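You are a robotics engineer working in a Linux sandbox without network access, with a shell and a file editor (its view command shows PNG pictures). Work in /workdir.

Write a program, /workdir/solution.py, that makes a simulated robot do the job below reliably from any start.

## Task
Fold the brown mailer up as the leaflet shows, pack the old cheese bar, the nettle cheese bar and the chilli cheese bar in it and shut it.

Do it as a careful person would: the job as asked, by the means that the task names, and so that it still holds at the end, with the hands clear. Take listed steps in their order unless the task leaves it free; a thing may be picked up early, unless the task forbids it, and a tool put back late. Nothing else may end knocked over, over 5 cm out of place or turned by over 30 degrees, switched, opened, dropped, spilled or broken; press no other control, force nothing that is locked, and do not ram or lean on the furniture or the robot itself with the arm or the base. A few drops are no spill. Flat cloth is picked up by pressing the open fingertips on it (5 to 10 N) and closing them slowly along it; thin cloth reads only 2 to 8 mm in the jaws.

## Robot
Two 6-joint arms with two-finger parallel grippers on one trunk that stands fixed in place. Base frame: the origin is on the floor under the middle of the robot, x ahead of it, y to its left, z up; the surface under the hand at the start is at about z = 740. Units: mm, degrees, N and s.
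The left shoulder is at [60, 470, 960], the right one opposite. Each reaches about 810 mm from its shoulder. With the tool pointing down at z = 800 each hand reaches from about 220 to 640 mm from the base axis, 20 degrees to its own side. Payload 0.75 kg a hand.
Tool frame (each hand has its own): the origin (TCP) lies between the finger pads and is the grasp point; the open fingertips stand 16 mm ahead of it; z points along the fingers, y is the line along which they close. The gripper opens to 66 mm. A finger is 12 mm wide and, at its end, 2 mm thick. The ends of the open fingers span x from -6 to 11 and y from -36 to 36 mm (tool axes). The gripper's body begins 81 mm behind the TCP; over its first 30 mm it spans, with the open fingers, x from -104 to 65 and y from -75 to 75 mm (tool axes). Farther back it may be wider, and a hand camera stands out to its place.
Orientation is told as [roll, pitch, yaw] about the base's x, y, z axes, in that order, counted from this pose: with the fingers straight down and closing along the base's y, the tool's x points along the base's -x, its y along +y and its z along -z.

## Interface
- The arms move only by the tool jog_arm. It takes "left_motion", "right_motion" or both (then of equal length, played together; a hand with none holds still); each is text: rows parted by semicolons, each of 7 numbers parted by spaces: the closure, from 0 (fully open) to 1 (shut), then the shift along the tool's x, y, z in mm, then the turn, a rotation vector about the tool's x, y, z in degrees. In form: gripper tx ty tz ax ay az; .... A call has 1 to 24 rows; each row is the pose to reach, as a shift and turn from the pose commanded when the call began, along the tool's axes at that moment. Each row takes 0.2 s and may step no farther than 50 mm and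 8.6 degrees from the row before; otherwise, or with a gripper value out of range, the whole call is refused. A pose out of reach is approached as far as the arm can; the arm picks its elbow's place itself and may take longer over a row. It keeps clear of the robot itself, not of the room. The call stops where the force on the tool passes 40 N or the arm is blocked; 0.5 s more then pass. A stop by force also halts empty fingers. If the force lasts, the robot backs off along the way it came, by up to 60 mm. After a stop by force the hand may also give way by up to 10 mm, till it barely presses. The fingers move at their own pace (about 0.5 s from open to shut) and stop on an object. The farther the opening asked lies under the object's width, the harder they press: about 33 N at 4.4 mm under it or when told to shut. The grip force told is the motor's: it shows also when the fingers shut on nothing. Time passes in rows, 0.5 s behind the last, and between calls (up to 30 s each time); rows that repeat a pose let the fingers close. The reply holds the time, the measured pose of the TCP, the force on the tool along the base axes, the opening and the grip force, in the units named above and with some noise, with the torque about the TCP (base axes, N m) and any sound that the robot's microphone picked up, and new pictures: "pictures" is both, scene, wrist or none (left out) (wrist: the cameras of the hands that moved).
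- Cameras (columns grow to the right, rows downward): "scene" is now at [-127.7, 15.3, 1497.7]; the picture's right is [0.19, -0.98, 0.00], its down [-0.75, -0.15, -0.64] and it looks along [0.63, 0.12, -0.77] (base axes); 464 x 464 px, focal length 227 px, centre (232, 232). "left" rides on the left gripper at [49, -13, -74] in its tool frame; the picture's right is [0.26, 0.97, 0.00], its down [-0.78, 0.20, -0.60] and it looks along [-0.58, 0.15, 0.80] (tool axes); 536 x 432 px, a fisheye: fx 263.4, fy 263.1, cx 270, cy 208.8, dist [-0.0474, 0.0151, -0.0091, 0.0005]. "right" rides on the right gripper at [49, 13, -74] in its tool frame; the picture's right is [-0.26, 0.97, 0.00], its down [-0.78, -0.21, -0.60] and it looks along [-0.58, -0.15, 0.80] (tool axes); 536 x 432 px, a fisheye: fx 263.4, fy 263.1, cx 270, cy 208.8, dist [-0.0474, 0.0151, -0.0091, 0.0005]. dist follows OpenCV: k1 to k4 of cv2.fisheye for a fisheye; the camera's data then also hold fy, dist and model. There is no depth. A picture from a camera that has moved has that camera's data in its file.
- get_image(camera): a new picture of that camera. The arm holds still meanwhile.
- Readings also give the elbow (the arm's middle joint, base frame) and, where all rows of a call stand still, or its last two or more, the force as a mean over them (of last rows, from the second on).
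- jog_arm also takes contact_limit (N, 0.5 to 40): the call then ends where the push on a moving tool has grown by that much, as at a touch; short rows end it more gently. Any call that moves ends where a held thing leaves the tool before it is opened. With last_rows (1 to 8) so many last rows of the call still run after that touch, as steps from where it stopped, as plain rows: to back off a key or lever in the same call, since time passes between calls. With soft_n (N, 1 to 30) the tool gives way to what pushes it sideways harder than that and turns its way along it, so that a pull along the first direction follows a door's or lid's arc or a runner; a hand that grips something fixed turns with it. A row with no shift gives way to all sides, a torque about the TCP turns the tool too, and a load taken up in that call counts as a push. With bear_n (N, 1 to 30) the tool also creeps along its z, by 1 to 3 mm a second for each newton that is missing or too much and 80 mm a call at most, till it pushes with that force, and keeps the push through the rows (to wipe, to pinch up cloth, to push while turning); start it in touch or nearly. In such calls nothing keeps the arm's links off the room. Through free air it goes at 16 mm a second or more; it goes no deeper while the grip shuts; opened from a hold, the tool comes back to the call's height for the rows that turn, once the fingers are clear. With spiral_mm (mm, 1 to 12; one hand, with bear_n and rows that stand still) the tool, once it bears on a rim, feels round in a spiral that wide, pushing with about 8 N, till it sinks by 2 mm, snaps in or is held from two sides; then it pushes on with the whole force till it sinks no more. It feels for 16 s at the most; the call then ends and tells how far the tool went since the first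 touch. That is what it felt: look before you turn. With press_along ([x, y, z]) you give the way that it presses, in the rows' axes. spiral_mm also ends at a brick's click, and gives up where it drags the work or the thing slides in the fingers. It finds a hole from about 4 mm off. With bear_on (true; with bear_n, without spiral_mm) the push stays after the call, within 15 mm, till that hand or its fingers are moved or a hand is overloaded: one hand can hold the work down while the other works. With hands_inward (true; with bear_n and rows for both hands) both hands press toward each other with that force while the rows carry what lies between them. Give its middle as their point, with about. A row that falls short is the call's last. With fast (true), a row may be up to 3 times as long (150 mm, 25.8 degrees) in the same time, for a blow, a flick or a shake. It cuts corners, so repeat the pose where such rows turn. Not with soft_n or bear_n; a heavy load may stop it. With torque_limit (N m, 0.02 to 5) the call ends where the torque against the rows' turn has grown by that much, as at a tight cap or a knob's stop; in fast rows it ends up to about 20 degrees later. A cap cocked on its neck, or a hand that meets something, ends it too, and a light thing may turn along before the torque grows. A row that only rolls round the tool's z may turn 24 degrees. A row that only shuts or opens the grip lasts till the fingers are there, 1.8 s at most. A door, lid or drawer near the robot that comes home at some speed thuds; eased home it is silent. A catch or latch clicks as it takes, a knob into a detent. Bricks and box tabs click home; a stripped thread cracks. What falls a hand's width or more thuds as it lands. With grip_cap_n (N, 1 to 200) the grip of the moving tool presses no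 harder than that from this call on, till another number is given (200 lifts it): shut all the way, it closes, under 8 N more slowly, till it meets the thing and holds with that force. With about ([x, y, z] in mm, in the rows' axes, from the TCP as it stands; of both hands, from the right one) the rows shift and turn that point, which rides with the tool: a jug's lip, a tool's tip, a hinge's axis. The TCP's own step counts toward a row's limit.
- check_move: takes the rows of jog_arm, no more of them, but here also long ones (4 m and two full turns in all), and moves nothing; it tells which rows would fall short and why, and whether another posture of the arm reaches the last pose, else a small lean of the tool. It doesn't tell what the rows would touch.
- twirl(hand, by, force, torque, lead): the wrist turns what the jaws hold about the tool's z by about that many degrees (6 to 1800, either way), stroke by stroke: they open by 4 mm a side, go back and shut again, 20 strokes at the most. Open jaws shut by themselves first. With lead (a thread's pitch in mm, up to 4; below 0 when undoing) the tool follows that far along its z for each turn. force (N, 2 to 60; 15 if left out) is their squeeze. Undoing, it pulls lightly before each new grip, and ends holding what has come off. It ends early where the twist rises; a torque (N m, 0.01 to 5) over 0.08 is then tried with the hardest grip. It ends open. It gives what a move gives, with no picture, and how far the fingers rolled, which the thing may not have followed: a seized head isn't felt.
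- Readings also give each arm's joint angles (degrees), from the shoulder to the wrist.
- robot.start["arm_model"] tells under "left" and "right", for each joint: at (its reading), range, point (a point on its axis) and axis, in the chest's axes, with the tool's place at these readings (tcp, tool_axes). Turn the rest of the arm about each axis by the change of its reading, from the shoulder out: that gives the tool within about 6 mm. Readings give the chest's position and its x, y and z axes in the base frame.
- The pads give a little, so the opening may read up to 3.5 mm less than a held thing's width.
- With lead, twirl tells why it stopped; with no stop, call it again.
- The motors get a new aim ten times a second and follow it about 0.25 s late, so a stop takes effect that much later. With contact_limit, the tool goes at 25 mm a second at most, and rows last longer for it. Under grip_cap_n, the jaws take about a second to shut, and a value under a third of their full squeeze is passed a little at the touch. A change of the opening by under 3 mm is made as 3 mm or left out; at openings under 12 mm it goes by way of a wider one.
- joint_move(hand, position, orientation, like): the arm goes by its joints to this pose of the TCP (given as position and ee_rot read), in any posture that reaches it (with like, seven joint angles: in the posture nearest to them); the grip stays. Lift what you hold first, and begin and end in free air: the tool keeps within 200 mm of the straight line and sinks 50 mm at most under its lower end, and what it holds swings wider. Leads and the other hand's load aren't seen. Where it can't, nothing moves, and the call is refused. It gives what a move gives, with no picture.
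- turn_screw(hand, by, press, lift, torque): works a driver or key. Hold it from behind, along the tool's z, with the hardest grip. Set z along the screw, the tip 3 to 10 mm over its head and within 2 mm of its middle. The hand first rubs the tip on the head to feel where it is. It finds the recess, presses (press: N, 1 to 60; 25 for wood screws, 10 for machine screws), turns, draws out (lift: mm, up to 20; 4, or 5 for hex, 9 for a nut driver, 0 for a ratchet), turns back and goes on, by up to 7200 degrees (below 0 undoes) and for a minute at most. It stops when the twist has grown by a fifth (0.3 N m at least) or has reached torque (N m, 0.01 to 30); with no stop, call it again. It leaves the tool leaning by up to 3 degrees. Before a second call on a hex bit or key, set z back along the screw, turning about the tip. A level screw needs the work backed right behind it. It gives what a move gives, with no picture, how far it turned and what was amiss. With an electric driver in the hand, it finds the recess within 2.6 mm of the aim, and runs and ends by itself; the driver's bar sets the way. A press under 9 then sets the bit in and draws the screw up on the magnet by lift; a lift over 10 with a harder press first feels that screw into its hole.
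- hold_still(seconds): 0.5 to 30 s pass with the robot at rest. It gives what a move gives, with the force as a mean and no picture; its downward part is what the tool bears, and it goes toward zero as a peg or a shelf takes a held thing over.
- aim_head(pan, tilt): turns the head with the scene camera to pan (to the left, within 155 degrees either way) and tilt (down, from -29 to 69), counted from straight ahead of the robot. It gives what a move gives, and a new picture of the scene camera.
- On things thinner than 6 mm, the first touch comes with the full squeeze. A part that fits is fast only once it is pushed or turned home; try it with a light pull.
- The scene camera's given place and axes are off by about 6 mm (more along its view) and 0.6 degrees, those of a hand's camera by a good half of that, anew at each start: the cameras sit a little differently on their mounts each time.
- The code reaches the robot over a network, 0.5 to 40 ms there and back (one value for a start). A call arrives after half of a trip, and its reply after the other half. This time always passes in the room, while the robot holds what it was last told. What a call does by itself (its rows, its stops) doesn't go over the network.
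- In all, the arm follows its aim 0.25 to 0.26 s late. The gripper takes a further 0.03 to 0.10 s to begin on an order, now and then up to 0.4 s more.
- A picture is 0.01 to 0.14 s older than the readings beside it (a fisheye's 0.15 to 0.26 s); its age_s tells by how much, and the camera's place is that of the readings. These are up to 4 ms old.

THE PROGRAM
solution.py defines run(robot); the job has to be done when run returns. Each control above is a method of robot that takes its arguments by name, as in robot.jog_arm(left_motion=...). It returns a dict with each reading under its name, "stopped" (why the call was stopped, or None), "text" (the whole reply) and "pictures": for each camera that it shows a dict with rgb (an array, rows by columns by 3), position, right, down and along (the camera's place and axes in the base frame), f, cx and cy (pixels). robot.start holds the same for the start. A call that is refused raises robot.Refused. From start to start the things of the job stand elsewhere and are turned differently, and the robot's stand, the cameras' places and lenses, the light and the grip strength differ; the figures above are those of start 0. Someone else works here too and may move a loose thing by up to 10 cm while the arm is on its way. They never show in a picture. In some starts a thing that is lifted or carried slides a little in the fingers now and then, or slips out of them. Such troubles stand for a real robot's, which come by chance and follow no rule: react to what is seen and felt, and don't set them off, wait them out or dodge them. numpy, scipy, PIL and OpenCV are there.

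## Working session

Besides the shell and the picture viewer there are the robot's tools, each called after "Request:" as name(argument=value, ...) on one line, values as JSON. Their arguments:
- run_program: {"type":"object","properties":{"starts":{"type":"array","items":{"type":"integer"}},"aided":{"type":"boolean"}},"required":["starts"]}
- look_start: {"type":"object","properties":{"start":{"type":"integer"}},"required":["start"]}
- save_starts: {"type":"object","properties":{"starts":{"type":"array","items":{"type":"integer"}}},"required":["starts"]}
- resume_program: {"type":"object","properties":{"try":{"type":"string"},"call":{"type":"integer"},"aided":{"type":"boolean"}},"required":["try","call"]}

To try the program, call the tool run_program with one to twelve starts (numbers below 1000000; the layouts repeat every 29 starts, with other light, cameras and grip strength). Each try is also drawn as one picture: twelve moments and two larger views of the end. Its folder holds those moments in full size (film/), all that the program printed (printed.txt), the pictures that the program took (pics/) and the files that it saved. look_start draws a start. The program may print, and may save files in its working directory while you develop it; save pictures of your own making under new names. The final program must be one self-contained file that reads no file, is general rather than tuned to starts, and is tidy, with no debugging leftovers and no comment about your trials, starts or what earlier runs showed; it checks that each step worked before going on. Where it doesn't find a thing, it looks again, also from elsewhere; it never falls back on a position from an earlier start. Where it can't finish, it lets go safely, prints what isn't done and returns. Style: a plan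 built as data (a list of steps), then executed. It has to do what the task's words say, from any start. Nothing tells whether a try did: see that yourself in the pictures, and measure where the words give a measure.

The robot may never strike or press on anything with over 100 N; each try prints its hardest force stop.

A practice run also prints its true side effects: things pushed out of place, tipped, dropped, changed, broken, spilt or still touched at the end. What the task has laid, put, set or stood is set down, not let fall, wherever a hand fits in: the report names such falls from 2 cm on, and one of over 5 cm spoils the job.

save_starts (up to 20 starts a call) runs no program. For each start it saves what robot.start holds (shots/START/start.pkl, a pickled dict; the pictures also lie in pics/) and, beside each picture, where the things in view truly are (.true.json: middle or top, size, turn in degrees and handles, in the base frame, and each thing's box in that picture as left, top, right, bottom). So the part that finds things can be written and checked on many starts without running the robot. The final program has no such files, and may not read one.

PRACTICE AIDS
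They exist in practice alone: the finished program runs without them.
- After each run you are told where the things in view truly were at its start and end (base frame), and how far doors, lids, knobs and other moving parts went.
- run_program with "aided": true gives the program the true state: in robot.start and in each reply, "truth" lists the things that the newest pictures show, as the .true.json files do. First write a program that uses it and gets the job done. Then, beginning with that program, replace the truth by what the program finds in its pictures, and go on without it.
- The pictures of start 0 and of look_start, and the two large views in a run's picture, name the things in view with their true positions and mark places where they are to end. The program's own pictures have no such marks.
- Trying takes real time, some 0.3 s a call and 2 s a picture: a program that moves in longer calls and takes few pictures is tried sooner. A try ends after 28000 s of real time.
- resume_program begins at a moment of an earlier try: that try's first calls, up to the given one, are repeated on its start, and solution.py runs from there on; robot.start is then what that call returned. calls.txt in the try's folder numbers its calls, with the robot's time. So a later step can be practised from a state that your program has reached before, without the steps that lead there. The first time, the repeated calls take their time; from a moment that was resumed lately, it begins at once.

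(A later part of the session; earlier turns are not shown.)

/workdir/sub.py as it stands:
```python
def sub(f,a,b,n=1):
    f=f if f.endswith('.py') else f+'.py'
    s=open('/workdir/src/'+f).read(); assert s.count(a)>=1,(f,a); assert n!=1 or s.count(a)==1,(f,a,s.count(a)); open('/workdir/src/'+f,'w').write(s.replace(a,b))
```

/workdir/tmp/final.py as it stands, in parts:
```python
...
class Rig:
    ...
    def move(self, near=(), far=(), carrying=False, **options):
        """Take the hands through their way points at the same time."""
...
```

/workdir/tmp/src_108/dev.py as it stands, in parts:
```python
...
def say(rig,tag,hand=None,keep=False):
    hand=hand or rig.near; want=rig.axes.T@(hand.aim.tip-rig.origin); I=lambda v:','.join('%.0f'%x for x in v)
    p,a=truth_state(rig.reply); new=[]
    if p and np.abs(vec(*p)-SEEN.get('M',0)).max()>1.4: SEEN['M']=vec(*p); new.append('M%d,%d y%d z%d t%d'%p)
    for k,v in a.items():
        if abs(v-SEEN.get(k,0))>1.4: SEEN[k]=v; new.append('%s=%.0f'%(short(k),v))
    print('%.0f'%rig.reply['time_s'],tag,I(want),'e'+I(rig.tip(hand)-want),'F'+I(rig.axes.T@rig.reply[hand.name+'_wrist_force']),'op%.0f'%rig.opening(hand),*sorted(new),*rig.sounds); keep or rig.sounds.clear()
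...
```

```bash
cd /workdir && python3 - <<'E'
from sub import sub
sub('f_pack',"""            for way in ways[1:]:
                rig.move([way])
                say(rig, 'drag')
""","""            rig.move(ways[1:])
""")
E
./b.sh; rm -rf tmp/src_117; mkdir tmp/src_117; cp src/[a-h]_*.py src/dev.py tmp/src_117; python3 final.py tmp/final_117.py; timeout 500 python3 dry2.py 0 5 2>&1 | tail -8; md5sum solution.py
```

```text
undefined set()
unused {None, 'run', '_', '__init__'}
attrs never read set()
 unused in rise {'hand'}
2080 lines, longest 150 prints ["print(f'{step.name}: {trouble}')", "print('not done: ' + '; '.join(step.name for step in plan) if plan else 'done')"]
0 lead 1 t1027 c545 cpu8 moved nettle [460.  440.  -33.7] | moved chilli [ 560.  -260.    -9.4] | drop [np.float64(2.7), np.float64(2.7)] | done 
      raise the fron/base:6
5 lead 1 t1072 c575 cpu10 moved old [500.  380.  -40.2] | moved nettle [580. 440. -33.] | moved chilli [ 480.  -380.   -19.4] | drop [np.float64(2.7), np.float64(2.7)] | done 
      raise the fron/base:6
1541492ea83dc57ee258c2d550dda8d0  solution.py
```

Request:
run_program(starts=[1012,1013,1014,1015,1016,1017,1018,1019,1020,1021,1022,1023], aided=true)

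```text
start 1012: the program ran to its end; ended at 1276 s after 839 calls; force stops 1, the hardest at 40 N; side effects: none; picture: runs/117_start1012/film.png
truly, at the start (base frame, mm): brown mailer middle [289.0, 158.0, 741.0], turned -98.0 degrees; old cheese bar middle [540.0, 314.0, 749.0], turned -146.0 degrees; brown mailer inside top [293.0, 157.0, 743.0], turned -98.0 degrees; nettle cheese bar middle [526.0, 469.0, 749.0], turned 80.0 degrees; chilli cheese bar middle [480.0, -303.0, 749.0], turned -83.0 degrees; brown mailer right outer wall middle [270.0, 26.0, 741.0], turned to -0.0 degrees (shut 90.0, open 0.0); brown mailer right wall top middle [265.0, -6.0, 741.0], turned to 0.0 degrees (shut 90.0, open 0.0); brown mailer right inner wall middle [261.0, -38.0, 741.0], turned to 0.0 degrees (shut 90.0, open 0.0); brown mailer right back ear middle [357.0, 21.0, 741.0], turned to 0.0 degrees (shut 90.0, open 0.0); brown mailer right front ear middle [185.0, 45.0, 741.0], turned to -0.0 degrees (shut 90.0, open 0.0); brown mailer right lid wing middle [447.0, 20.0, 741.0], turned to 0.0 degrees (shut 90.0, open 0.0); brown mailer back wall middle [377.0, 145.0, 741.0], turned to -0.0 degrees (shut 90.0, open 0.0); brown mailer front wall middle [201.0, 170.0, 741.0], turned to 0.0 degrees (shut 90.0, open 0.0); brown mailer left inner wall middle [317.0, 354.0, 741.0], turned to 0.0 degrees (shut 90.0, open 0.0); brown mailer lid middle [463.0, 133.0, 741.0], turned to -0.0 degrees (shut 90.0, open 0.0); brown mailer left wall top middle [312.0, 322.0, 741.0], turned to 0.0 degrees (shut 90.0, open 0.0)
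truly, at the end (base frame, mm): brown mailer right wall top middle [358.0, -94.0, 801.0], turned to 87.5 degrees (shut 90.0, open 0.0); brown mailer left wall top middle [371.0, 106.0, 800.0], turned to 92.7 degrees (shut 90.0, open 0.0); brown mailer right outer wall middle [357.0, -98.0, 771.0], turned to 89.5 degrees (shut 90.0, open 0.0); brown mailer left outer wall middle [371.0, 109.0, 771.0], turned to 89.5 degrees (shut 90.0, open 0.0); brown mailer right inner wall middle [358.0, -91.0, 772.0], turned to 91.8 degrees (shut 90.0, open 0.0); brown mailer left lid wing middle [371.0, 96.0, 776.0], turned to 92.7 degrees (shut 90.0, open 0.0)
truly, parts that move: brown mailer right outer wall turns from 90 (shut) to 0 (open) degrees: -0 at the start, -0.1 to 90.4 on the way, 89.5 at the end; brown mailer right wall top turns from 90 (shut) to 0 (open) degrees: 0 at the start, -0.1 to 97.6 on the way, 87.5 at the end; brown mailer right inner wall turns from 90 (shut) to 0 (open) degrees: 0 at the start, 0 to 109.7 on the way, 91.8 at the end; brown mailer right back ear turns from 90 (shut) to 0 (open) degrees: 0 at the start, -1.2 to 145.9 on the way, 89.5 at the end; brown mailer right front ear turns from 90 (shut) to 0 (open) degrees: -0 at the start, -24 to 148.3 on the way, 89.5 at the end; brown mailer right lid wing turns from 90 (shut) to 0 (open) degrees: 0 at the start, 0 to 154.8 on the way, 91.7 at the end; brown mailer back wall turns from 90 (shut) to 0 (open) degrees: -0 at the start, -0 to 143 on the way, 91.1 at the end; brown mailer front wall turns from 90 (shut) to 0 (open) degrees: 0 at the start, 0 to 144.9 on the way, 89.4 at the end
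done

start 1013: the program ran to its end; ended at 1277 s after 819 calls; force stops 0; side effects: none; picture: runs/117_start1013/film.png
truly, at the start (base frame, mm): brown mailer middle [282.0, -78.0, 741.0], turned -110.0 degrees; old cheese bar middle [533.0, 317.0, 749.0], turned -171.0 degrees; brown mailer inside top [286.0, -80.0, 743.0], turned -110.0 degrees; nettle cheese bar middle [339.0, 312.0, 749.0], turned 156.0 degrees; chilli cheese bar middle [351.0, -342.0, 749.0], turned 39.0 degrees; brown mailer left inner wall middle [351.0, 108.0, 741.0], turned to 0.0 degrees (shut 90.0, open 0.0); brown mailer left wall top middle [340.0, 77.0, 741.0], turned to 0.0 degrees (shut 90.0, open 0.0); brown mailer left outer wall middle [329.0, 46.0, 741.0], turned to -0.0 degrees (shut 90.0, open 0.0); brown mailer left front ear middle [244.0, 70.0, 741.0], turned to -0.0 degrees (shut 90.0, open 0.0); brown mailer left back ear middle [408.0, 10.0, 741.0], turned to 0.0 degrees (shut 90.0, open 0.0); brown mailer back wall middle [366.0, -109.0, 741.0], turned to -0.0 degrees (shut 90.0, open 0.0); brown mailer right back ear middle [321.0, -227.0, 741.0], turned to 0.0 degrees (shut 90.0, open 0.0); brown mailer lid middle [447.0, -139.0, 741.0], turned to -0.0 degrees (shut 90.0, open 0.0); brown mailer right outer wall middle [236.0, -203.0, 741.0], turned to -0.0 degrees (shut 90.0, open 0.0); brown mailer right lid wing middle [409.0, -246.0, 741.0], turned to 0.0 degrees (shut 90.0, open 0.0); brown mailer front wall middle [200.0, -48.0, 741.0], turned to 0.0 degrees (shut 90.0, open 0.0)
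truly, at the end (base frame, mm): brown mailer right wall top middle [381.0, -121.0, 801.0], turned to 88.9 degrees (shut 90.0, open 0.0); brown mailer right outer wall middle [381.0, -125.0, 771.0], turned to 89.5 degrees (shut 90.0, open 0.0); brown mailer right inner wall middle [381.0, -117.0, 772.0], turned to 90.4 degrees (shut 90.0, open 0.0); brown mailer left wall top middle [365.0, 79.0, 801.0], turned to 88.3 degrees (shut 90.0, open 0.0); brown mailer left outer wall middle [365.0, 82.0, 771.0], turned to 89.5 degrees (shut 90.0, open 0.0); brown mailer left lid wing middle [366.0, 71.0, 776.0], turned to 89.0 degrees (shut 90.0, open 0.0)
truly, parts that move: brown mailer left inner wall turns from 90 (shut) to 0 (open) degrees: 0 at the start, 0 to 107.2 on the way, 91 at the end; brown mailer left wall top turns from 90 (shut) to 0 (open) degrees: 0 at the start, 0 to 98.7 on the way, 88.3 at the end; brown mailer left outer wall turns from 90 (shut) to 0 (open) degrees: -0 at the start, -0.1 to 90.4 on the way, 89.5 at the end; brown mailer left front ear turns from 90 (shut) to 0 (open) degrees: -0 at the start, -22.5 to 142.8 on the way, 89.5 at the end; brown mailer left back ear turns from 90 (shut) to 0 (open) degrees: 0 at the start, -4.7 to 144.4 on the way, 89.5 at the end; brown mailer back wall turns from 90 (shut) to 0 (open) degrees: -0 at the start, -0 to 143.3 on the way, 91.2 at the end; brown mailer right back ear turns from 90 (shut) to 0 (open) degrees: 0 at the start, -17.9 to 148.1 on the way, 89.5 at the end; brown mailer lid turns from 90 (shut) to 0 (open) degrees: -0 at the start, -1.3 to 91.5 on the way, 91.1 at the end
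done

start 1014: the program ran to its end; ended at 1191 s after 773 calls; force stops 0; side effects: none; picture: runs/117_start1014/film.png
truly, at the start (base frame, mm): brown mailer middle [326.0, 60.0, 741.0], turned -104.0 degrees; old cheese bar middle [480.0, 418.0, 749.0], turned -174.0 degrees; brown mailer inside top [330.0, 59.0, 743.0], turned -104.0 degrees; nettle cheese bar middle [326.0, 435.0, 749.0], turned 44.0 degrees; chilli cheese bar middle [524.0, -285.0, 749.0], turned -145.0 degrees; brown mailer right outer wall middle [294.0, -69.0, 741.0], turned to -0.0 degrees (shut 90.0, open 0.0); brown mailer right back ear middle [380.0, -84.0, 741.0], turned to 0.0 degrees (shut 90.0, open 0.0); brown mailer right wall top middle [286.0, -101.0, 741.0], turned to 0.0 degrees (shut 90.0, open 0.0); brown mailer right inner wall middle [278.0, -133.0, 741.0], turned to 0.0 degrees (shut 90.0, open 0.0); brown mailer back wall middle [412.0, 38.0, 741.0], turned to -0.0 degrees (shut 90.0, open 0.0); brown mailer right front ear middle [211.0, -41.0, 741.0], turned to -0.0 degrees (shut 90.0, open 0.0); brown mailer right lid wing middle [470.0, -94.0, 741.0], turned to 0.0 degrees (shut 90.0, open 0.0); brown mailer front wall middle [241.0, 81.0, 741.0], turned to 0.0 degrees (shut 90.0, open 0.0); brown mailer lid middle [497.0, 17.0, 741.0], turned to -0.0 degrees (shut 90.0, open 0.0); brown mailer left inner wall middle [375.0, 252.0, 741.0], turned to 0.0 degrees (shut 90.0, open 0.0); brown mailer left wall top middle [367.0, 220.0, 741.0], turned to 0.0 degrees (shut 90.0, open 0.0)
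truly, at the end (base frame, mm): brown mailer middle [370.0, -13.0, 741.0], turned -87.0 degrees; brown mailer right wall top middle [376.0, -113.0, 801.0], turned to 87.3 degrees (shut 90.0, open 0.0); brown mailer left wall top middle [365.0, 87.0, 801.0], turned to 89.5 degrees (shut 90.0, open 0.0); brown mailer right outer wall middle [376.0, -116.0, 771.0], turned to 89.5 degrees (shut 90.0, open 0.0); brown mailer right inner wall middle [375.0, -109.0, 772.0], turned to 92.0 degrees (shut 90.0, open 0.0); brown mailer left outer wall middle [364.0, 91.0, 771.0], turned to 89.5 degrees (shut 90.0, open 0.0); brown mailer left lid wing middle [364.0, 79.0, 779.0], turned to 91.6 degrees (shut 90.0, open 0.0)
truly, parts that move: brown mailer right outer wall turns from 90 (shut) to 0 (open) degrees: -0 at the start, -0.1 to 90.5 on the way, 89.5 at the end; brown mailer right back ear turns from 90 (shut) to 0 (open) degrees: 0 at the start, -17.2 to 148.1 on the way, 89.5 at the end; brown mailer right wall top turns from 90 (shut) to 0 (open) degrees: 0 at the start, 0 to 94.1 on the way, 87.3 at the end; brown mailer right inner wall turns from 90 (shut) to 0 (open) degrees: 0 at the start, 0 to 108.5 on the way, 92 at the end; brown mailer back wall turns from 90 (shut) to 0 (open) degrees: -0 at the start, -0 to 143 on the way, 91.1 at the end; brown mailer right front ear turns from 90 (shut) to 0 (open) degrees: -0 at the start, -16.9 to 144.8 on the way, 89.5 at the end; brown mailer right lid wing turns from 90 (shut) to 0 (open) degrees: 0 at the start, 0 to 154.3 on the way, 90 at the end; brown mailer front wall turns from 90 (shut) to 0 (open) degrees: 0 at the start, 0 to 142.4 on the way, 89.3 at the end
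done

start 1015: the program ran to its end; ended at 1278 s after 837 calls; force stops 0; side effects: none; picture: runs/117_start1015/film.png
truly, at the start (base frame, mm): brown mailer middle [294.0, 18.0, 741.0], turned -78.0 degrees; old cheese bar middle [312.0, 483.0, 749.0], turned 85.0 degrees; brown mailer inside top [298.0, 19.0, 743.0], turned -78.0 degrees; nettle cheese bar middle [341.0, 338.0, 749.0], turned -34.0 degrees; chilli cheese bar middle [487.0, -175.0, 749.0], turned -15.0 degrees; brown mailer right back ear middle [405.0, -88.0, 741.0], turned to 0.0 degrees (shut 90.0, open 0.0); brown mailer back wall middle [381.0, 36.0, 741.0], turned to -0.0 degrees (shut 90.0, open 0.0); brown mailer right outer wall middle [321.0, -112.0, 741.0], turned to -0.0 degrees (shut 90.0, open 0.0); brown mailer right wall top middle [328.0, -145.0, 741.0], turned to 0.0 degrees (shut 90.0, open 0.0); brown mailer right inner wall middle [335.0, -176.0, 741.0], turned to 0.0 degrees (shut 90.0, open 0.0); brown mailer right lid wing middle [490.0, -58.0, 741.0], turned to 0.0 degrees (shut 90.0, open 0.0); brown mailer right front ear middle [235.0, -123.0, 741.0], turned to -0.0 degrees (shut 90.0, open 0.0); brown mailer front wall middle [208.0, 0.0, 741.0], turned to 0.0 degrees (shut 90.0, open 0.0); brown mailer lid middle [466.0, 54.0, 741.0], turned to -0.0 degrees (shut 90.0, open 0.0); brown mailer left inner wall middle [254.0, 212.0, 741.0], turned to 0.0 degrees (shut 90.0, open 0.0); brown mailer left back ear middle [354.0, 159.0, 741.0], turned to 0.0 degrees (shut 90.0, open 0.0)
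truly, at the end (base frame, mm): brown mailer right wall top middle [369.0, -101.0, 801.0], turned to 87.3 degrees (shut 90.0, open 0.0); brown mailer left wall top middle [382.0, 99.0, 801.0], turned to 88.7 degrees (shut 90.0, open 0.0); brown mailer right outer wall middle [369.0, -105.0, 771.0], turned to 89.5 degrees (shut 90.0, open 0.0); brown mailer left outer wall middle [382.0, 102.0, 771.0], turned to 89.5 degrees (shut 90.0, open 0.0); brown mailer right inner wall middle [369.0, -98.0, 772.0], turned to 92.0 degrees (shut 90.0, open 0.0); brown mailer left lid wing middle [381.0, 89.0, 776.0], turned to 92.3 degrees (shut 90.0, open 0.0)
truly, parts that move: brown mailer right back ear turns from 90 (shut) to 0 (open) degrees: 0 at the start, -1.1 to 147.6 on the way, 89.5 at the end; brown mailer back wall turns from 90 (shut) to 0 (open) degrees: -0 at the start, -0 to 143 on the way, 91.3 at the end; brown mailer right outer wall turns from 90 (shut) to 0 (open) degrees: -0 at the start, -0.1 to 91.1 on the way, 89.5 at the end; brown mailer right wall top turns from 90 (shut) to 0 (open) degrees: 0 at the start, -0.3 to 96.5 on the way, 87.3 at the end; brown mailer right inner wall turns from 90 (shut) to 0 (open) degrees: 0 at the start, 0 to 110.3 on the way, 92 at the end; brown mailer right lid wing turns from 90 (shut) to 0 (open) degrees: 0 at the start, 0 to 154.7 on the way, 91.5 at the end; brown mailer right front ear turns from 90 (shut) to 0 (open) degrees: -0 at the start, -19.4 to 146.1 on the way, 89.5 at the end; brown mailer front wall turns from 90 (shut) to 0 (open) degrees: 0 at the start, 0 to 143.3 on the way, 89.2 at the end
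done

start 1016: the program ran to its end; ended at 1311 s after 832 calls; force stops 0; side effects: none; picture: runs/117_start1016/film.png
truly, at the start (base frame, mm): brown mailer middle [366.0, 64.0, 741.0], turned -101.0 degrees; old cheese bar middle [452.0, 477.0, 749.0], turned 127.0 degrees; brown mailer inside top [369.0, 64.0, 743.0], turned -101.0 degrees; nettle cheese bar middle [376.0, 352.0, 749.0], turned -40.0 degrees; chilli cheese bar middle [532.0, -184.0, 749.0], turned -60.0 degrees; brown mailer left inner wall middle [404.0, 259.0, 741.0], turned to 0.0 degrees (shut 90.0, open 0.0); brown mailer left wall top middle [398.0, 227.0, 741.0], turned to 0.0 degrees (shut 90.0, open 0.0); brown mailer left outer wall middle [392.0, 195.0, 741.0], turned to -0.0 degrees (shut 90.0, open 0.0); brown mailer left front ear middle [305.0, 205.0, 741.0], turned to -0.0 degrees (shut 90.0, open 0.0); brown mailer left back ear middle [476.0, 171.0, 741.0], turned to 0.0 degrees (shut 90.0, open 0.0); brown mailer right front ear middle [255.0, -42.0, 741.0], turned to -0.0 degrees (shut 90.0, open 0.0); brown mailer right outer wall middle [340.0, -66.0, 741.0], turned to -0.0 degrees (shut 90.0, open 0.0); brown mailer right wall top middle [333.0, -98.0, 741.0], turned to 0.0 degrees (shut 90.0, open 0.0); brown mailer right inner wall middle [327.0, -130.0, 741.0], turned to 0.0 degrees (shut 90.0, open 0.0); brown mailer front wall middle [279.0, 82.0, 741.0], turned to 0.0 degrees (shut 90.0, open 0.0); brown mailer right back ear middle [426.0, -76.0, 741.0], turned to 0.0 degrees (shut 90.0, open 0.0)
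truly, at the end (base frame, mm): brown mailer left wall top middle [358.0, 110.0, 800.0], turned to 91.5 degrees (shut 90.0, open 0.0); brown mailer left outer wall middle [358.0, 113.0, 771.0], turned to 89.5 degrees (shut 90.0, open 0.0); brown mailer right wall top middle [368.0, -90.0, 801.0], turned to 89.0 degrees (shut 90.0, open 0.0); brown mailer left lid wing middle [358.0, 101.0, 777.0], turned to 93.4 degrees (shut 90.0, open 0.0); brown mailer right outer wall middle [368.0, -94.0, 771.0], turned to 89.5 degrees (shut 90.0, open 0.0); brown mailer right inner wall middle [368.0, -86.0, 772.0], turned to 90.3 degrees (shut 90.0, open 0.0)
truly, parts that move: brown mailer left inner wall turns from 90 (shut) to 0 (open) degrees: 0 at the start, 0 to 106.7 on the way, 87.8 at the end; brown mailer left wall top turns from 90 (shut) to 0 (open) degrees: 0 at the start, 0 to 99 on the way, 91.5 at the end; brown mailer left outer wall turns from 90 (shut) to 0 (open) degrees: -0 at the start, -0.1 to 90.4 on the way, 89.5 at the end; brown mailer left front ear turns from 90 (shut) to 0 (open) degrees: -0 at the start, -15.2 to 144.9 on the way, 89.5 at the end; brown mailer left back ear turns from 90 (shut) to 0 (open) degrees: 0 at the start, -18.4 to 147.7 on the way, 89.5 at the end; brown mailer right front ear turns from 90 (shut) to 0 (open) degrees: -0 at the start, -15.2 to 145.4 on the way, 89.5 at the end; brown mailer right outer wall turns from 90 (shut) to 0 (open) degrees: -0 at the start, -0.5 to 90.5 on the way, 89.5 at the end; brown mailer right wall top turns from 90 (shut) to 0 (open) degrees: 0 at the start, -0.1 to 96.8 on the way, 89 at the end
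done

start 1017: the program ran to its end; ended at 1287 s after 828 calls; force stops 0; side effects: none; picture: runs/117_start1017/film.png
truly, at the start (base frame, mm): brown mailer middle [306.0, 81.0, 741.0], turned -97.0 degrees; old cheese bar middle [346.0, 413.0, 749.0], turned -37.0 degrees; brown mailer inside top [310.0, 80.0, 743.0], turned -97.0 degrees; nettle cheese bar middle [569.0, 349.0, 749.0], turned 44.0 degrees; chilli cheese bar middle [462.0, -246.0, 749.0], turned 104.0 degrees; brown mailer right back ear middle [378.0, -55.0, 741.0], turned to 0.0 degrees (shut 90.0, open 0.0); brown mailer left inner wall middle [330.0, 277.0, 741.0], turned to 0.0 degrees (shut 90.0, open 0.0); brown mailer right outer wall middle [291.0, -51.0, 741.0], turned to -0.0 degrees (shut 90.0, open 0.0); brown mailer right wall top middle [287.0, -84.0, 741.0], turned to 0.0 degrees (shut 90.0, open 0.0); brown mailer left wall top middle [326.0, 245.0, 741.0], turned to 0.0 degrees (shut 90.0, open 0.0); brown mailer right inner wall middle [283.0, -116.0, 741.0], turned to 0.0 degrees (shut 90.0, open 0.0); brown mailer right lid wing middle [468.0, -53.0, 741.0], turned to 0.0 degrees (shut 90.0, open 0.0); brown mailer left outer wall middle [322.0, 213.0, 741.0], turned to -0.0 degrees (shut 90.0, open 0.0); brown mailer back wall middle [394.0, 70.0, 741.0], turned to -0.0 degrees (shut 90.0, open 0.0); brown mailer left back ear middle [408.0, 196.0, 741.0], turned to 0.0 degrees (shut 90.0, open 0.0); brown mailer right front ear middle [205.0, -34.0, 741.0], turned to -0.0 degrees (shut 90.0, open 0.0)
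truly, at the end (base frame, mm): brown mailer left wall top middle [375.0, 111.0, 801.0], turned to 89.8 degrees (shut 90.0, open 0.0); brown mailer right wall top middle [371.0, -89.0, 801.0], turned to 88.5 degrees (shut 90.0, open 0.0); brown mailer left outer wall middle [376.0, 114.0, 771.0], turned to 89.5 degrees (shut 90.0, open 0.0); brown mailer left lid wing middle [375.0, 101.0, 776.0], turned to 93.4 degrees (shut 90.0, open 0.0); brown mailer right outer wall middle [371.0, -93.0, 771.0], turned to 89.5 degrees (shut 90.0, open 0.0); brown mailer right inner wall middle [371.0, -86.0, 772.0], turned to 90.8 degrees (shut 90.0, open 0.0)
truly, parts that move: brown mailer right back ear turns from 90 (shut) to 0 (open) degrees: 0 at the start, -1 to 147.1 on the way, 89.5 at the end; brown mailer left inner wall turns from 90 (shut) to 0 (open) degrees: 0 at the start, 0 to 106.2 on the way, 89.5 at the end; brown mailer right outer wall turns from 90 (shut) to 0 (open) degrees: -0 at the start, -0.1 to 90.4 on the way, 89.5 at the end; brown mailer right wall top turns from 90 (shut) to 0 (open) degrees: 0 at the start, 0 to 97.8 on the way, 88.5 at the end; brown mailer left wall top turns from 90 (shut) to 0 (open) degrees: 0 at the start, 0 to 98.9 on the way, 89.8 at the end; brown mailer right inner wall turns from 90 (shut) to 0 (open) degrees: 0 at the start, 0 to 110.6 on the way, 90.8 at the end; brown mailer right lid wing turns from 90 (shut) to 0 (open) degrees: 0 at the start, 0 to 157.6 on the way, 93.6 at the end; brown mailer left outer wall turns from 90 (shut) to 0 (open) degrees: -0 at the start, -0.1 to 90.4 on the way, 89.5 at the end
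done

start 1018: the program ran to its end; ended at 1275 s after 826 calls; force stops 0; side effects: none; picture: runs/117_start1018/film.png
truly, at the start (base frame, mm): brown mailer middle [324.0, -38.0, 741.0], turned -92.0 degrees; old cheese bar middle [474.0, 174.0, 749.0], turned 117.0 degrees; brown mailer inside top [328.0, -38.0, 743.0], turned -92.0 degrees; nettle cheese bar middle [381.0, 240.0, 749.0], turned 75.0 degrees; chilli cheese bar middle [524.0, -335.0, 749.0], turned 174.0 degrees; brown mailer left wall top middle [330.0, 128.0, 741.0], turned to 0.0 degrees (shut 90.0, open 0.0); brown mailer left inner wall middle [331.0, 160.0, 741.0], turned to 0.0 degrees (shut 90.0, open 0.0); brown mailer left outer wall middle [328.0, 95.0, 741.0], turned to -0.0 degrees (shut 90.0, open 0.0); brown mailer left front ear middle [241.0, 91.0, 741.0], turned to -0.0 degrees (shut 90.0, open 0.0); brown mailer left back ear middle [415.0, 85.0, 741.0], turned to 0.0 degrees (shut 90.0, open 0.0); brown mailer right outer wall middle [319.0, -171.0, 741.0], turned to -0.0 degrees (shut 90.0, open 0.0); brown mailer right wall top middle [318.0, -204.0, 741.0], turned to 0.0 degrees (shut 90.0, open 0.0); brown mailer left lid wing middle [504.0, 69.0, 741.0], turned to 0.0 degrees (shut 90.0, open 0.0); brown mailer front wall middle [235.0, -35.0, 741.0], turned to 0.0 degrees (shut 90.0, open 0.0); brown mailer right inner wall middle [317.0, -236.0, 741.0], turned to 0.0 degrees (shut 90.0, open 0.0); brown mailer back wall middle [412.0, -41.0, 741.0], turned to -0.0 degrees (shut 90.0, open 0.0)
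truly, at the end (base frame, mm): brown mailer right wall top middle [382.0, -116.0, 801.0], turned to 89.0 degrees (shut 90.0, open 0.0); brown mailer right outer wall middle [383.0, -119.0, 771.0], turned to 89.5 degrees (shut 90.0, open 0.0); brown mailer right inner wall middle [382.0, -112.0, 772.0], turned to 90.3 degrees (shut 90.0, open 0.0); brown mailer left wall top middle [365.0, 84.0, 801.0], turned to 88.6 degrees (shut 90.0, open 0.0); brown mailer left outer wall middle [365.0, 87.0, 771.0], turned to 89.5 degrees (shut 90.0, open 0.0); brown mailer left lid wing middle [366.0, 75.0, 776.0], turned to 90.6 degrees (shut 90.0, open 0.0)
truly, parts that move: brown mailer left wall top turns from 90 (shut) to 0 (open) degrees: 0 at the start, 0 to 98.9 on the way, 88.6 at the end; brown mailer left inner wall turns from 90 (shut) to 0 (open) degrees: 0 at the start, 0 to 105.4 on the way, 90.7 at the end; brown mailer left outer wall turns from 90 (shut) to 0 (open) degrees: -0 at the start, -0.1 to 90.4 on the way, 89.5 at the end; brown mailer left front ear turns from 90 (shut) to 0 (open) degrees: -0 at the start, -17.2 to 144.9 on the way, 89.5 at the end; brown mailer left back ear turns from 90 (shut) to 0 (open) degrees: 0 at the start, -4.7 to 145.4 on the way, 89.5 at the end; brown mailer right outer wall turns from 90 (shut) to 0 (open) degrees: -0 at the start, -0.1 to 90.4 on the way, 89.5 at the end; brown mailer right wall top turns from 90 (shut) to 0 (open) degrees: 0 at the start, 0 to 97.5 on the way, 89 at the end; brown mailer left lid wing turns from 90 (shut) to 0 (open) degrees: 0 at the start, 0 to 154.4 on the way, 90.6 at the end
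done

start 1019: the program ran to its end; ended at 1191 s after 872 calls; force stops 0; side effects: none; picture: runs/117_start1019/film.png
truly, at the start (base frame, mm): brown mailer middle [369.0, -18.0, 741.0], turned -117.0 degrees; old cheese bar middle [357.0, 320.0, 749.0], turned -145.0 degrees; brown mailer inside top [373.0, -20.0, 743.0], turned -117.0 degrees; nettle cheese bar middle [590.0, 206.0, 749.0], turned -164.0 degrees; chilli cheese bar middle [488.0, -354.0, 749.0], turned -33.0 degrees; brown mailer left front ear middle [348.0, 133.0, 741.0], turned to -0.0 degrees (shut 90.0, open 0.0); brown mailer left wall top middle [443.0, 130.0, 741.0], turned to 0.0 degrees (shut 90.0, open 0.0); brown mailer left inner wall middle [458.0, 159.0, 741.0], turned to 0.0 degrees (shut 90.0, open 0.0); brown mailer left outer wall middle [429.0, 100.0, 741.0], turned to -0.0 degrees (shut 90.0, open 0.0); brown mailer left back ear middle [504.0, 55.0, 741.0], turned to 0.0 degrees (shut 90.0, open 0.0); brown mailer front wall middle [290.0, 21.0, 741.0], turned to 0.0 degrees (shut 90.0, open 0.0); brown mailer right front ear middle [235.0, -92.0, 741.0], turned to -0.0 degrees (shut 90.0, open 0.0); brown mailer right outer wall middle [310.0, -137.0, 741.0], turned to -0.0 degrees (shut 90.0, open 0.0); brown mailer right wall top middle [295.0, -167.0, 741.0], turned to 0.0 degrees (shut 90.0, open 0.0); brown mailer right inner wall middle [281.0, -196.0, 741.0], turned to 0.0 degrees (shut 90.0, open 0.0); brown mailer right back ear middle [391.0, -170.0, 741.0], turned to 0.0 degrees (shut 90.0, open 0.0)
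truly, at the end (base frame, mm): brown mailer middle [286.0, 6.0, 800.0], turned -55.0 degrees; old cheese bar middle [430.0, 439.0, 749.0], turned 147.0 degrees; brown mailer inside top [287.0, 7.0, 797.0], turned -55.0 degrees; nettle cheese bar middle [552.0, 257.0, 749.0], turned -170.0 degrees; chilli cheese bar middle [458.0, -438.0, 749.0], turned -146.0 degrees; brown mailer left wall top middle [246.0, 148.0, 802.0], turned to 57.0 degrees (shut 90.0, open 0.0); brown mailer left inner wall middle [275.0, 136.0, 803.0], turned to 43.3 degrees (shut 90.0, open 0.0); brown mailer left front ear middle [250.0, 105.0, 835.0], turned to 86.9 degrees (shut 90.0, open 0.0); brown mailer left lid wing middle [318.0, 168.0, 742.0], turned to 0.0 degrees (shut 90.0, open 0.0); brown mailer left outer wall middle [234.0, 119.0, 801.0], turned to 51.1 degrees (shut 90.0, open 0.0)
truly, parts that move: brown mailer left front ear turns from 90 (shut) to 0 (open) degrees: -0 at the start, -13.5 to 146.7 on the way, 86.9 at the end; brown mailer left wall top turns from 90 (shut) to 0 (open) degrees: 0 at the start, 0 to 98.8 on the way, 57 at the end; brown mailer left inner wall turns from 90 (shut) to 0 (open) degrees: 0 at the start, 0 to 88.3 on the way, 43.3 at the end; brown mailer left outer wall turns from 90 (shut) to 0 (open) degrees: -0 at the start, -0.1 to 89.6 on the way, 51.1 at the end; brown mailer left back ear turns from 90 (shut) to 0 (open) degrees: 0 at the start, -5.5 to 146.3 on the way, 86.4 at the end; brown mailer front wall turns from 90 (shut) to 0 (open) degrees: 0 at the start, 0 to 141.2 on the way, 88 at the end; brown mailer right front ear turns from 90 (shut) to 0 (open) degrees: -0 at the start, -13.5 to 146.2 on the way, 89.5 at the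 end; brown mailer right outer wall turns from 90 (shut) to 0 (open) degrees: -0 at the start, -0.1 to 90.4 on the way, 89.5 at the end
not done: roll the left side wall in; pack the old cheese bar; pack the nettle cheese bar; pack the chilli cheese bar; bend the lid's left wing and it

start 1020: the program ran to its end; ended at 1303 s after 846 calls; force stops 0; side effects: none; picture: runs/117_start1020/film.png
truly, at the start (base frame, mm): brown mailer middle [252.0, 9.0, 741.0], turned -84.0 degrees; old cheese bar middle [403.0, 258.0, 749.0], turned 100.0 degrees; brown mailer inside top [256.0, 10.0, 743.0], turned -84.0 degrees; nettle cheese bar middle [379.0, 394.0, 749.0], turned -50.0 degrees; chilli cheese bar middle [295.0, -309.0, 749.0], turned -134.0 degrees; brown mailer right back ear middle [351.0, -108.0, 741.0], turned to 0.0 degrees (shut 90.0, open 0.0); brown mailer right outer wall middle [265.0, -123.0, 741.0], turned to -0.0 degrees (shut 90.0, open 0.0); brown mailer right wall top middle [269.0, -156.0, 741.0], turned to 0.0 degrees (shut 90.0, open 0.0); brown mailer right lid wing middle [439.0, -87.0, 741.0], turned to 0.0 degrees (shut 90.0, open 0.0); brown mailer right inner wall middle [272.0, -188.0, 741.0], turned to 0.0 degrees (shut 90.0, open 0.0); brown mailer back wall middle [341.0, 18.0, 741.0], turned to -0.0 degrees (shut 90.0, open 0.0); brown mailer lid middle [427.0, 27.0, 741.0], turned to -0.0 degrees (shut 90.0, open 0.0); brown mailer right front ear middle [178.0, -125.0, 741.0], turned to -0.0 degrees (shut 90.0, open 0.0); brown mailer front wall middle [164.0, 1.0, 741.0], turned to 0.0 degrees (shut 90.0, open 0.0); brown mailer tuck flap middle [510.0, 35.0, 741.0], turned to -0.0 degrees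 (shut 90.0, open 0.0); brown mailer left back ear middle [327.0, 143.0, 741.0], turned to 0.0 degrees (shut 90.0, open 0.0)
truly, at the end (base frame, mm): brown mailer left wall top middle [366.0, 98.0, 801.0], turned to 89.1 degrees (shut 90.0, open 0.0); brown mailer right wall top middle [361.0, -103.0, 801.0], turned to 88.0 degrees (shut 90.0, open 0.0); brown mailer left outer wall middle [366.0, 101.0, 771.0], turned to 89.5 degrees (shut 90.0, open 0.0); brown mailer right outer wall middle [361.0, -106.0, 771.0], turned to 89.5 degrees (shut 90.0, open 0.0); brown mailer right inner wall middle [361.0, -99.0, 772.0], turned to 91.3 degrees (shut 90.0, open 0.0); brown mailer left lid wing middle [366.0, 88.0, 776.0], turned to 94.1 degrees (shut 90.0, open 0.0)
truly, parts that move: brown mailer right back ear turns from 90 (shut) to 0 (open) degrees: 0 at the start, -1.2 to 147 on the way, 89.5 at the end; brown mailer right outer wall turns from 90 (shut) to 0 (open) degrees: -0 at the start, -0.1 to 90.4 on the way, 89.5 at the end; brown mailer right wall top turns from 90 (shut) to 0 (open) degrees: 0 at the start, 0 to 96.6 on the way, 88 at the end; brown mailer right lid wing turns from 90 (shut) to 0 (open) degrees: 0 at the start, 0 to 156.3 on the way, 92.8 at the end; brown mailer right inner wall turns from 90 (shut) to 0 (open) degrees: 0 at the start, 0 to 109.9 on the way, 91.3 at the end; brown mailer back wall turns from 90 (shut) to 0 (open) degrees: -0 at the start, -0 to 142.2 on the way, 91.1 at the end; brown mailer lid turns from 90 (shut) to 0 (open) degrees: -0 at the start, -0.8 to 91.4 on the way, 91.2 at the end; brown mailer right front ear turns from 90 (shut) to 0 (open) degrees: -0 at the start, -22.4 to 148.4 on the way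, 89.5 at the end
done

start 1021: the program ran to its end; ended at 261 s after 234 calls; force stops 0; side effects: none; picture: runs/117_start1021/film.png
truly, at the start (base frame, mm): brown mailer middle [378.0, -1.0, 741.0], turned -58.0 degrees; old cheese bar middle [444.0, 382.0, 749.0], turned -126.0 degrees; brown mailer inside top [381.0, 1.0, 743.0], turned -58.0 degrees; nettle cheese bar middle [663.0, 161.0, 749.0], turned -60.0 degrees; chilli cheese bar middle [584.0, -268.0, 749.0], turned -58.0 degrees; brown mailer right front ear middle [369.0, -154.0, 741.0], turned to -0.0 degrees (shut 90.0, open 0.0); brown mailer front wall middle [302.0, -47.0, 741.0], turned to 0.0 degrees (shut 90.0, open 0.0); brown mailer right outer wall middle [447.0, -114.0, 741.0], turned to -0.0 degrees (shut 90.0, open 0.0); brown mailer left back ear middle [386.0, 152.0, 741.0], turned to 0.0 degrees (shut 90.0, open 0.0); brown mailer left lid wing middle [469.0, 188.0, 741.0], turned to 0.0 degrees (shut 90.0, open 0.0); brown mailer right wall top middle [464.0, -142.0, 741.0], turned to 0.0 degrees (shut 90.0, open 0.0); brown mailer right inner wall middle [481.0, -170.0, 741.0], turned to 0.0 degrees (shut 90.0, open 0.0); brown mailer left inner wall middle [274.0, 168.0, 741.0], turned to 0.0 degrees (shut 90.0, open 0.0); brown mailer left wall top middle [291.0, 141.0, 741.0], turned to 0.0 degrees (shut 90.0, open 0.0); brown mailer left outer wall middle [308.0, 113.0, 741.0], turned to -0.0 degrees (shut 90.0, open 0.0); brown mailer right back ear middle [518.0, -63.0, 741.0], turned to 0.0 degrees (shut 90.0, open 0.0)
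truly, at the end (base frame, mm): brown mailer middle [378.0, -1.0, 741.0], turned -58.0 degrees; old cheese bar middle [437.0, 481.0, 749.0], turned -148.0 degrees; brown mailer inside top [381.0, 1.0, 743.0], turned -58.0 degrees; nettle cheese bar middle [663.0, 161.0, 749.0], turned -60.0 degrees; chilli cheese bar middle [584.0, -268.0, 749.0], turned -58.0 degrees; brown mailer left inner wall middle [274.0, 168.0, 741.0], turned to 0.0 degrees (shut 90.0, open 0.0); brown mailer right front ear middle [369.0, -154.0, 741.0], turned to -0.0 degrees (shut 90.0, open 0.0); brown mailer left wall top middle [291.0, 141.0, 741.0], turned to 0.0 degrees (shut 90.0, open 0.0); brown mailer left back ear middle [386.0, 152.0, 741.0], turned to 0.0 degrees (shut 90.0, open 0.0); brown mailer left lid wing middle [469.0, 188.0, 741.0], turned to 0.0 degrees (shut 90.0, open 0.0); brown mailer right inner wall middle [481.0, -170.0, 741.0], turned to 0.0 degrees (shut 90.0, open 0.0); brown mailer left outer wall middle [308.0, 113.0, 741.0], turned to -0.0 degrees (shut 90.0, open 0.0); brown mailer right wall top middle [464.0, -142.0, 741.0], turned to 0.0 degrees (shut 90.0, open 0.0)
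truly, parts that move: brown mailer right front ear turns from 90 (shut) to 0 (open) degrees: -0 at the start, -0 to -0 on the way, -0 at the end; brown mailer front wall turns from 90 (shut) to 0 (open) degrees: 0 at the start, 0 to 0 on the way, 0 at the end; brown mailer right outer wall turns from 90 (shut) to 0 (open) degrees: -0 at the start, -0 to -0 on the way, -0 at the end; brown mailer left back ear turns from 90 (shut) to 0 (open) degrees: 0 at the start, 0 to 0 on the way, 0 at the end; brown mailer left lid wing turns from 90 (shut) to 0 (open) degrees: 0 at the start, 0 to 0 on the way, 0 at the end; brown mailer right wall top turns from 90 (shut) to 0 (open) degrees: 0 at the start, 0 to 0 on the way, 0 at the end; brown mailer right inner wall turns from 90 (shut) to 0 (open) degrees: 0 at the start, 0 to 0 on the way, 0 at the end; brown mailer left inner wall turns from 90 (shut) to 0 (open) degrees: 0 at the start, 0 to 0 on the way, 0 at the end
not done: lay the blank out; raise the back wall; raise the front wall; fold the left ears in; fold the right ears in; stand the walls upright; roll t

start 1022: the program ran to its end; ended at 1053 s after 705 calls; force stops 1, the hardest at 40 N; side effects: none; picture: runs/117_start1022/film.png
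truly, at the start (base frame, mm): brown mailer middle [374.0, 99.0, 741.0], turned -116.0 degrees; old cheese bar middle [374.0, 410.0, 749.0], turned 154.0 degrees; brown mailer inside top [378.0, 97.0, 743.0], turned -116.0 degrees; nettle cheese bar middle [506.0, 431.0, 749.0], turned 176.0 degrees; chilli cheese bar middle [487.0, -292.0, 749.0], turned 177.0 degrees; brown mailer right outer wall middle [316.0, -20.0, 741.0], turned to -0.0 degrees (shut 90.0, open 0.0); brown mailer right back ear middle [397.0, -52.0, 741.0], turned to 0.0 degrees (shut 90.0, open 0.0); brown mailer right wall top middle [302.0, -50.0, 741.0], turned to 0.0 degrees (shut 90.0, open 0.0); brown mailer right inner wall middle [287.0, -79.0, 741.0], turned to 0.0 degrees (shut 90.0, open 0.0); brown mailer right front ear middle [241.0, 24.0, 741.0], turned to -0.0 degrees (shut 90.0, open 0.0); brown mailer right lid wing middle [483.0, -80.0, 741.0], turned to 0.0 degrees (shut 90.0, open 0.0); brown mailer back wall middle [454.0, 60.0, 741.0], turned to -0.0 degrees (shut 90.0, open 0.0); brown mailer left front ear middle [351.0, 251.0, 741.0], turned to -0.0 degrees (shut 90.0, open 0.0); brown mailer front wall middle [295.0, 138.0, 741.0], turned to 0.0 degrees (shut 90.0, open 0.0); brown mailer lid middle [532.0, 22.0, 741.0], turned to -0.0 degrees (shut 90.0, open 0.0); brown mailer left inner wall middle [461.0, 277.0, 741.0], turned to 0.0 degrees (shut 90.0, open 0.0)
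truly, at the end (base frame, mm): brown mailer middle [364.0, 5.0, 741.0], turned -88.0 degrees; old cheese bar middle [403.0, 497.0, 749.0], turned -26.0 degrees; brown mailer inside top [368.0, 5.0, 743.0], turned -88.0 degrees; nettle cheese bar middle [506.0, 431.0, 749.0], turned 176.0 degrees; chilli cheese bar middle [485.0, -380.0, 749.0], turned 160.0 degrees; brown mailer left lid wing middle [420.0, 120.0, 859.0], turned to 0.2 degrees (shut 90.0, open 0.0); brown mailer right lid wing middle [426.0, -107.0, 859.0], turned to 1.3 degrees (shut 90.0, open 0.0); brown mailer left wall top middle [361.0, 105.0, 801.0], turned to 90.2 degrees (shut 90.0, open 0.0); brown mailer right wall top middle [366.0, -96.0, 801.0], turned to 87.7 degrees (shut 90.0, open 0.0); brown mailer left outer wall middle [361.0, 108.0, 771.0], turned to 89.5 degrees (shut 90.0, open 0.0); brown mailer left inner wall middle [361.0, 101.0, 771.0], turned to 89.1 degrees (shut 90.0, open 0.0); brown mailer right front ear middle [333.0, -96.0, 770.0], turned to 89.5 degrees (shut 90.0, open 0.0); brown mailer right outer wall middle [366.0, -99.0, 771.0], turned to 89.5 degrees (shut 90.0, open 0.0); brown mailer right inner wall middle [366.0, -92.0, 772.0], turned to 91.6 degrees (shut 90.0, open 0.0); brown mailer right back ear middle [399.0, -95.0, 770.0], turned to 89.5 degrees (shut 90.0, open 0.0)
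truly, parts that move: brown mailer right outer wall turns from 90 (shut) to 0 (open) degrees: -0 at the start, -0.1 to 90.5 on the way, 89.5 at the end; brown mailer right back ear turns from 90 (shut) to 0 (open) degrees: 0 at the start, -1.1 to 148.1 on the way, 89.5 at the end; brown mailer right wall top turns from 90 (shut) to 0 (open) degrees: 0 at the start, 0 to 97.6 on the way, 87.7 at the end; brown mailer right inner wall turns from 90 (shut) to 0 (open) degrees: 0 at the start, 0 to 110.1 on the way, 91.6 at the end; brown mailer right front ear turns from 90 (shut) to 0 (open) degrees: -0 at the start, -24.4 to 149.6 on the way, 89.5 at the end; brown mailer right lid wing turns from 90 (shut) to 0 (open) degrees: 0 at the start, 0 to 2 on the way, 1.3 at the end; brown mailer back wall turns from 90 (shut) to 0 (open) degrees: -0 at the start, -0 to 143 on the way, 89.7 at the end; brown mailer left front ear turns from 90 (shut) to 0 (open) degrees: -0 at the start, -24.4 to 144.4 on the way, 89.5 at the end
not done: roll the left side wall in; pack the old cheese bar; pack the nettle cheese bar; pack the chilli cheese bar; bend the lid's left wing and it

start 1023: the program ran to its end; ended at 1343 s after 882 calls; force stops 0; side effects: none; picture: runs/117_start1023/film.png
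truly, at the start (base frame, mm): brown mailer middle [311.0, 98.0, 741.0], turned -84.0 degrees; old cheese bar middle [471.0, 290.0, 749.0], turned 21.0 degrees; brown mailer inside top [315.0, 98.0, 743.0], turned -84.0 degrees; nettle cheese bar middle [474.0, 440.0, 749.0], turned 74.0 degrees; chilli cheese bar middle [297.0, -243.0, 749.0], turned 12.0 degrees; brown mailer right outer wall middle [325.0, -34.0, 741.0], turned to -0.0 degrees (shut 90.0, open 0.0); brown mailer right wall top middle [328.0, -67.0, 741.0], turned to 0.0 degrees (shut 90.0, open 0.0); brown mailer right back ear middle [411.0, -19.0, 741.0], turned to 0.0 degrees (shut 90.0, open 0.0); brown mailer right inner wall middle [331.0, -99.0, 741.0], turned to 0.0 degrees (shut 90.0, open 0.0); brown mailer right front ear middle [237.0, -36.0, 741.0], turned to -0.0 degrees (shut 90.0, open 0.0); brown mailer back wall middle [400.0, 107.0, 741.0], turned to -0.0 degrees (shut 90.0, open 0.0); brown mailer right lid wing middle [498.0, 2.0, 741.0], turned to 0.0 degrees (shut 90.0, open 0.0); brown mailer left inner wall middle [292.0, 295.0, 741.0], turned to 0.0 degrees (shut 90.0, open 0.0); brown mailer front wall middle [224.0, 89.0, 741.0], turned to 0.0 degrees (shut 90.0, open 0.0); brown mailer left wall top middle [295.0, 263.0, 741.0], turned to 0.0 degrees (shut 90.0, open 0.0); brown mailer left outer wall middle [298.0, 230.0, 741.0], turned to -0.0 degrees (shut 90.0, open 0.0)
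truly, at the end (base frame, mm): brown mailer right wall top middle [365.0, -103.0, 801.0], turned to 88.7 degrees (shut 90.0, open 0.0); brown mailer left wall top middle [374.0, 97.0, 800.0], turned to 93.4 degrees (shut 90.0, open 0.0); brown mailer right outer wall middle [365.0, -106.0, 771.0], turned to 89.5 degrees (shut 90.0, open 0.0); brown mailer left outer wall middle [374.0, 101.0, 771.0], turned to 89.5 degrees (shut 90.0, open 0.0); brown mailer right inner wall middle [365.0, -99.0, 772.0], turned to 90.6 degrees (shut 90.0, open 0.0); brown mailer left lid wing middle [373.0, 88.0, 779.0], turned to 92.9 degrees (shut 90.0, open 0.0)
truly, parts that move: brown mailer right outer wall turns from 90 (shut) to 0 (open) degrees: -0 at the start, -0.1 to 90.4 on the way, 89.5 at the end; brown mailer right wall top turns from 90 (shut) to 0 (open) degrees: 0 at the start, 0 to 97.5 on the way, 88.7 at the end; brown mailer right back ear turns from 90 (shut) to 0 (open) degrees: 0 at the start, -5.2 to 147.9 on the way, 89.5 at the end; brown mailer right inner wall turns from 90 (shut) to 0 (open) degrees: 0 at the start, 0 to 110.1 on the way, 90.6 at the end; brown mailer right front ear turns from 90 (shut) to 0 (open) degrees: -0 at the start, -14.7 to 147.4 on the way, 89.5 at the end; brown mailer back wall turns from 90 (shut) to 0 (open) degrees: -0 at the start, -0 to 143.4 on the way, 91 at the end; brown mailer right lid wing turns from 90 (shut) to 0 (open) degrees: 0 at the start, 0 to 158.1 on the way, 93.4 at the end; brown mailer left inner wall turns from 90 (shut) to 0 (open) degrees: 0 at the start, 0 to 105.4 on the way, 85.9 at the end
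done
```

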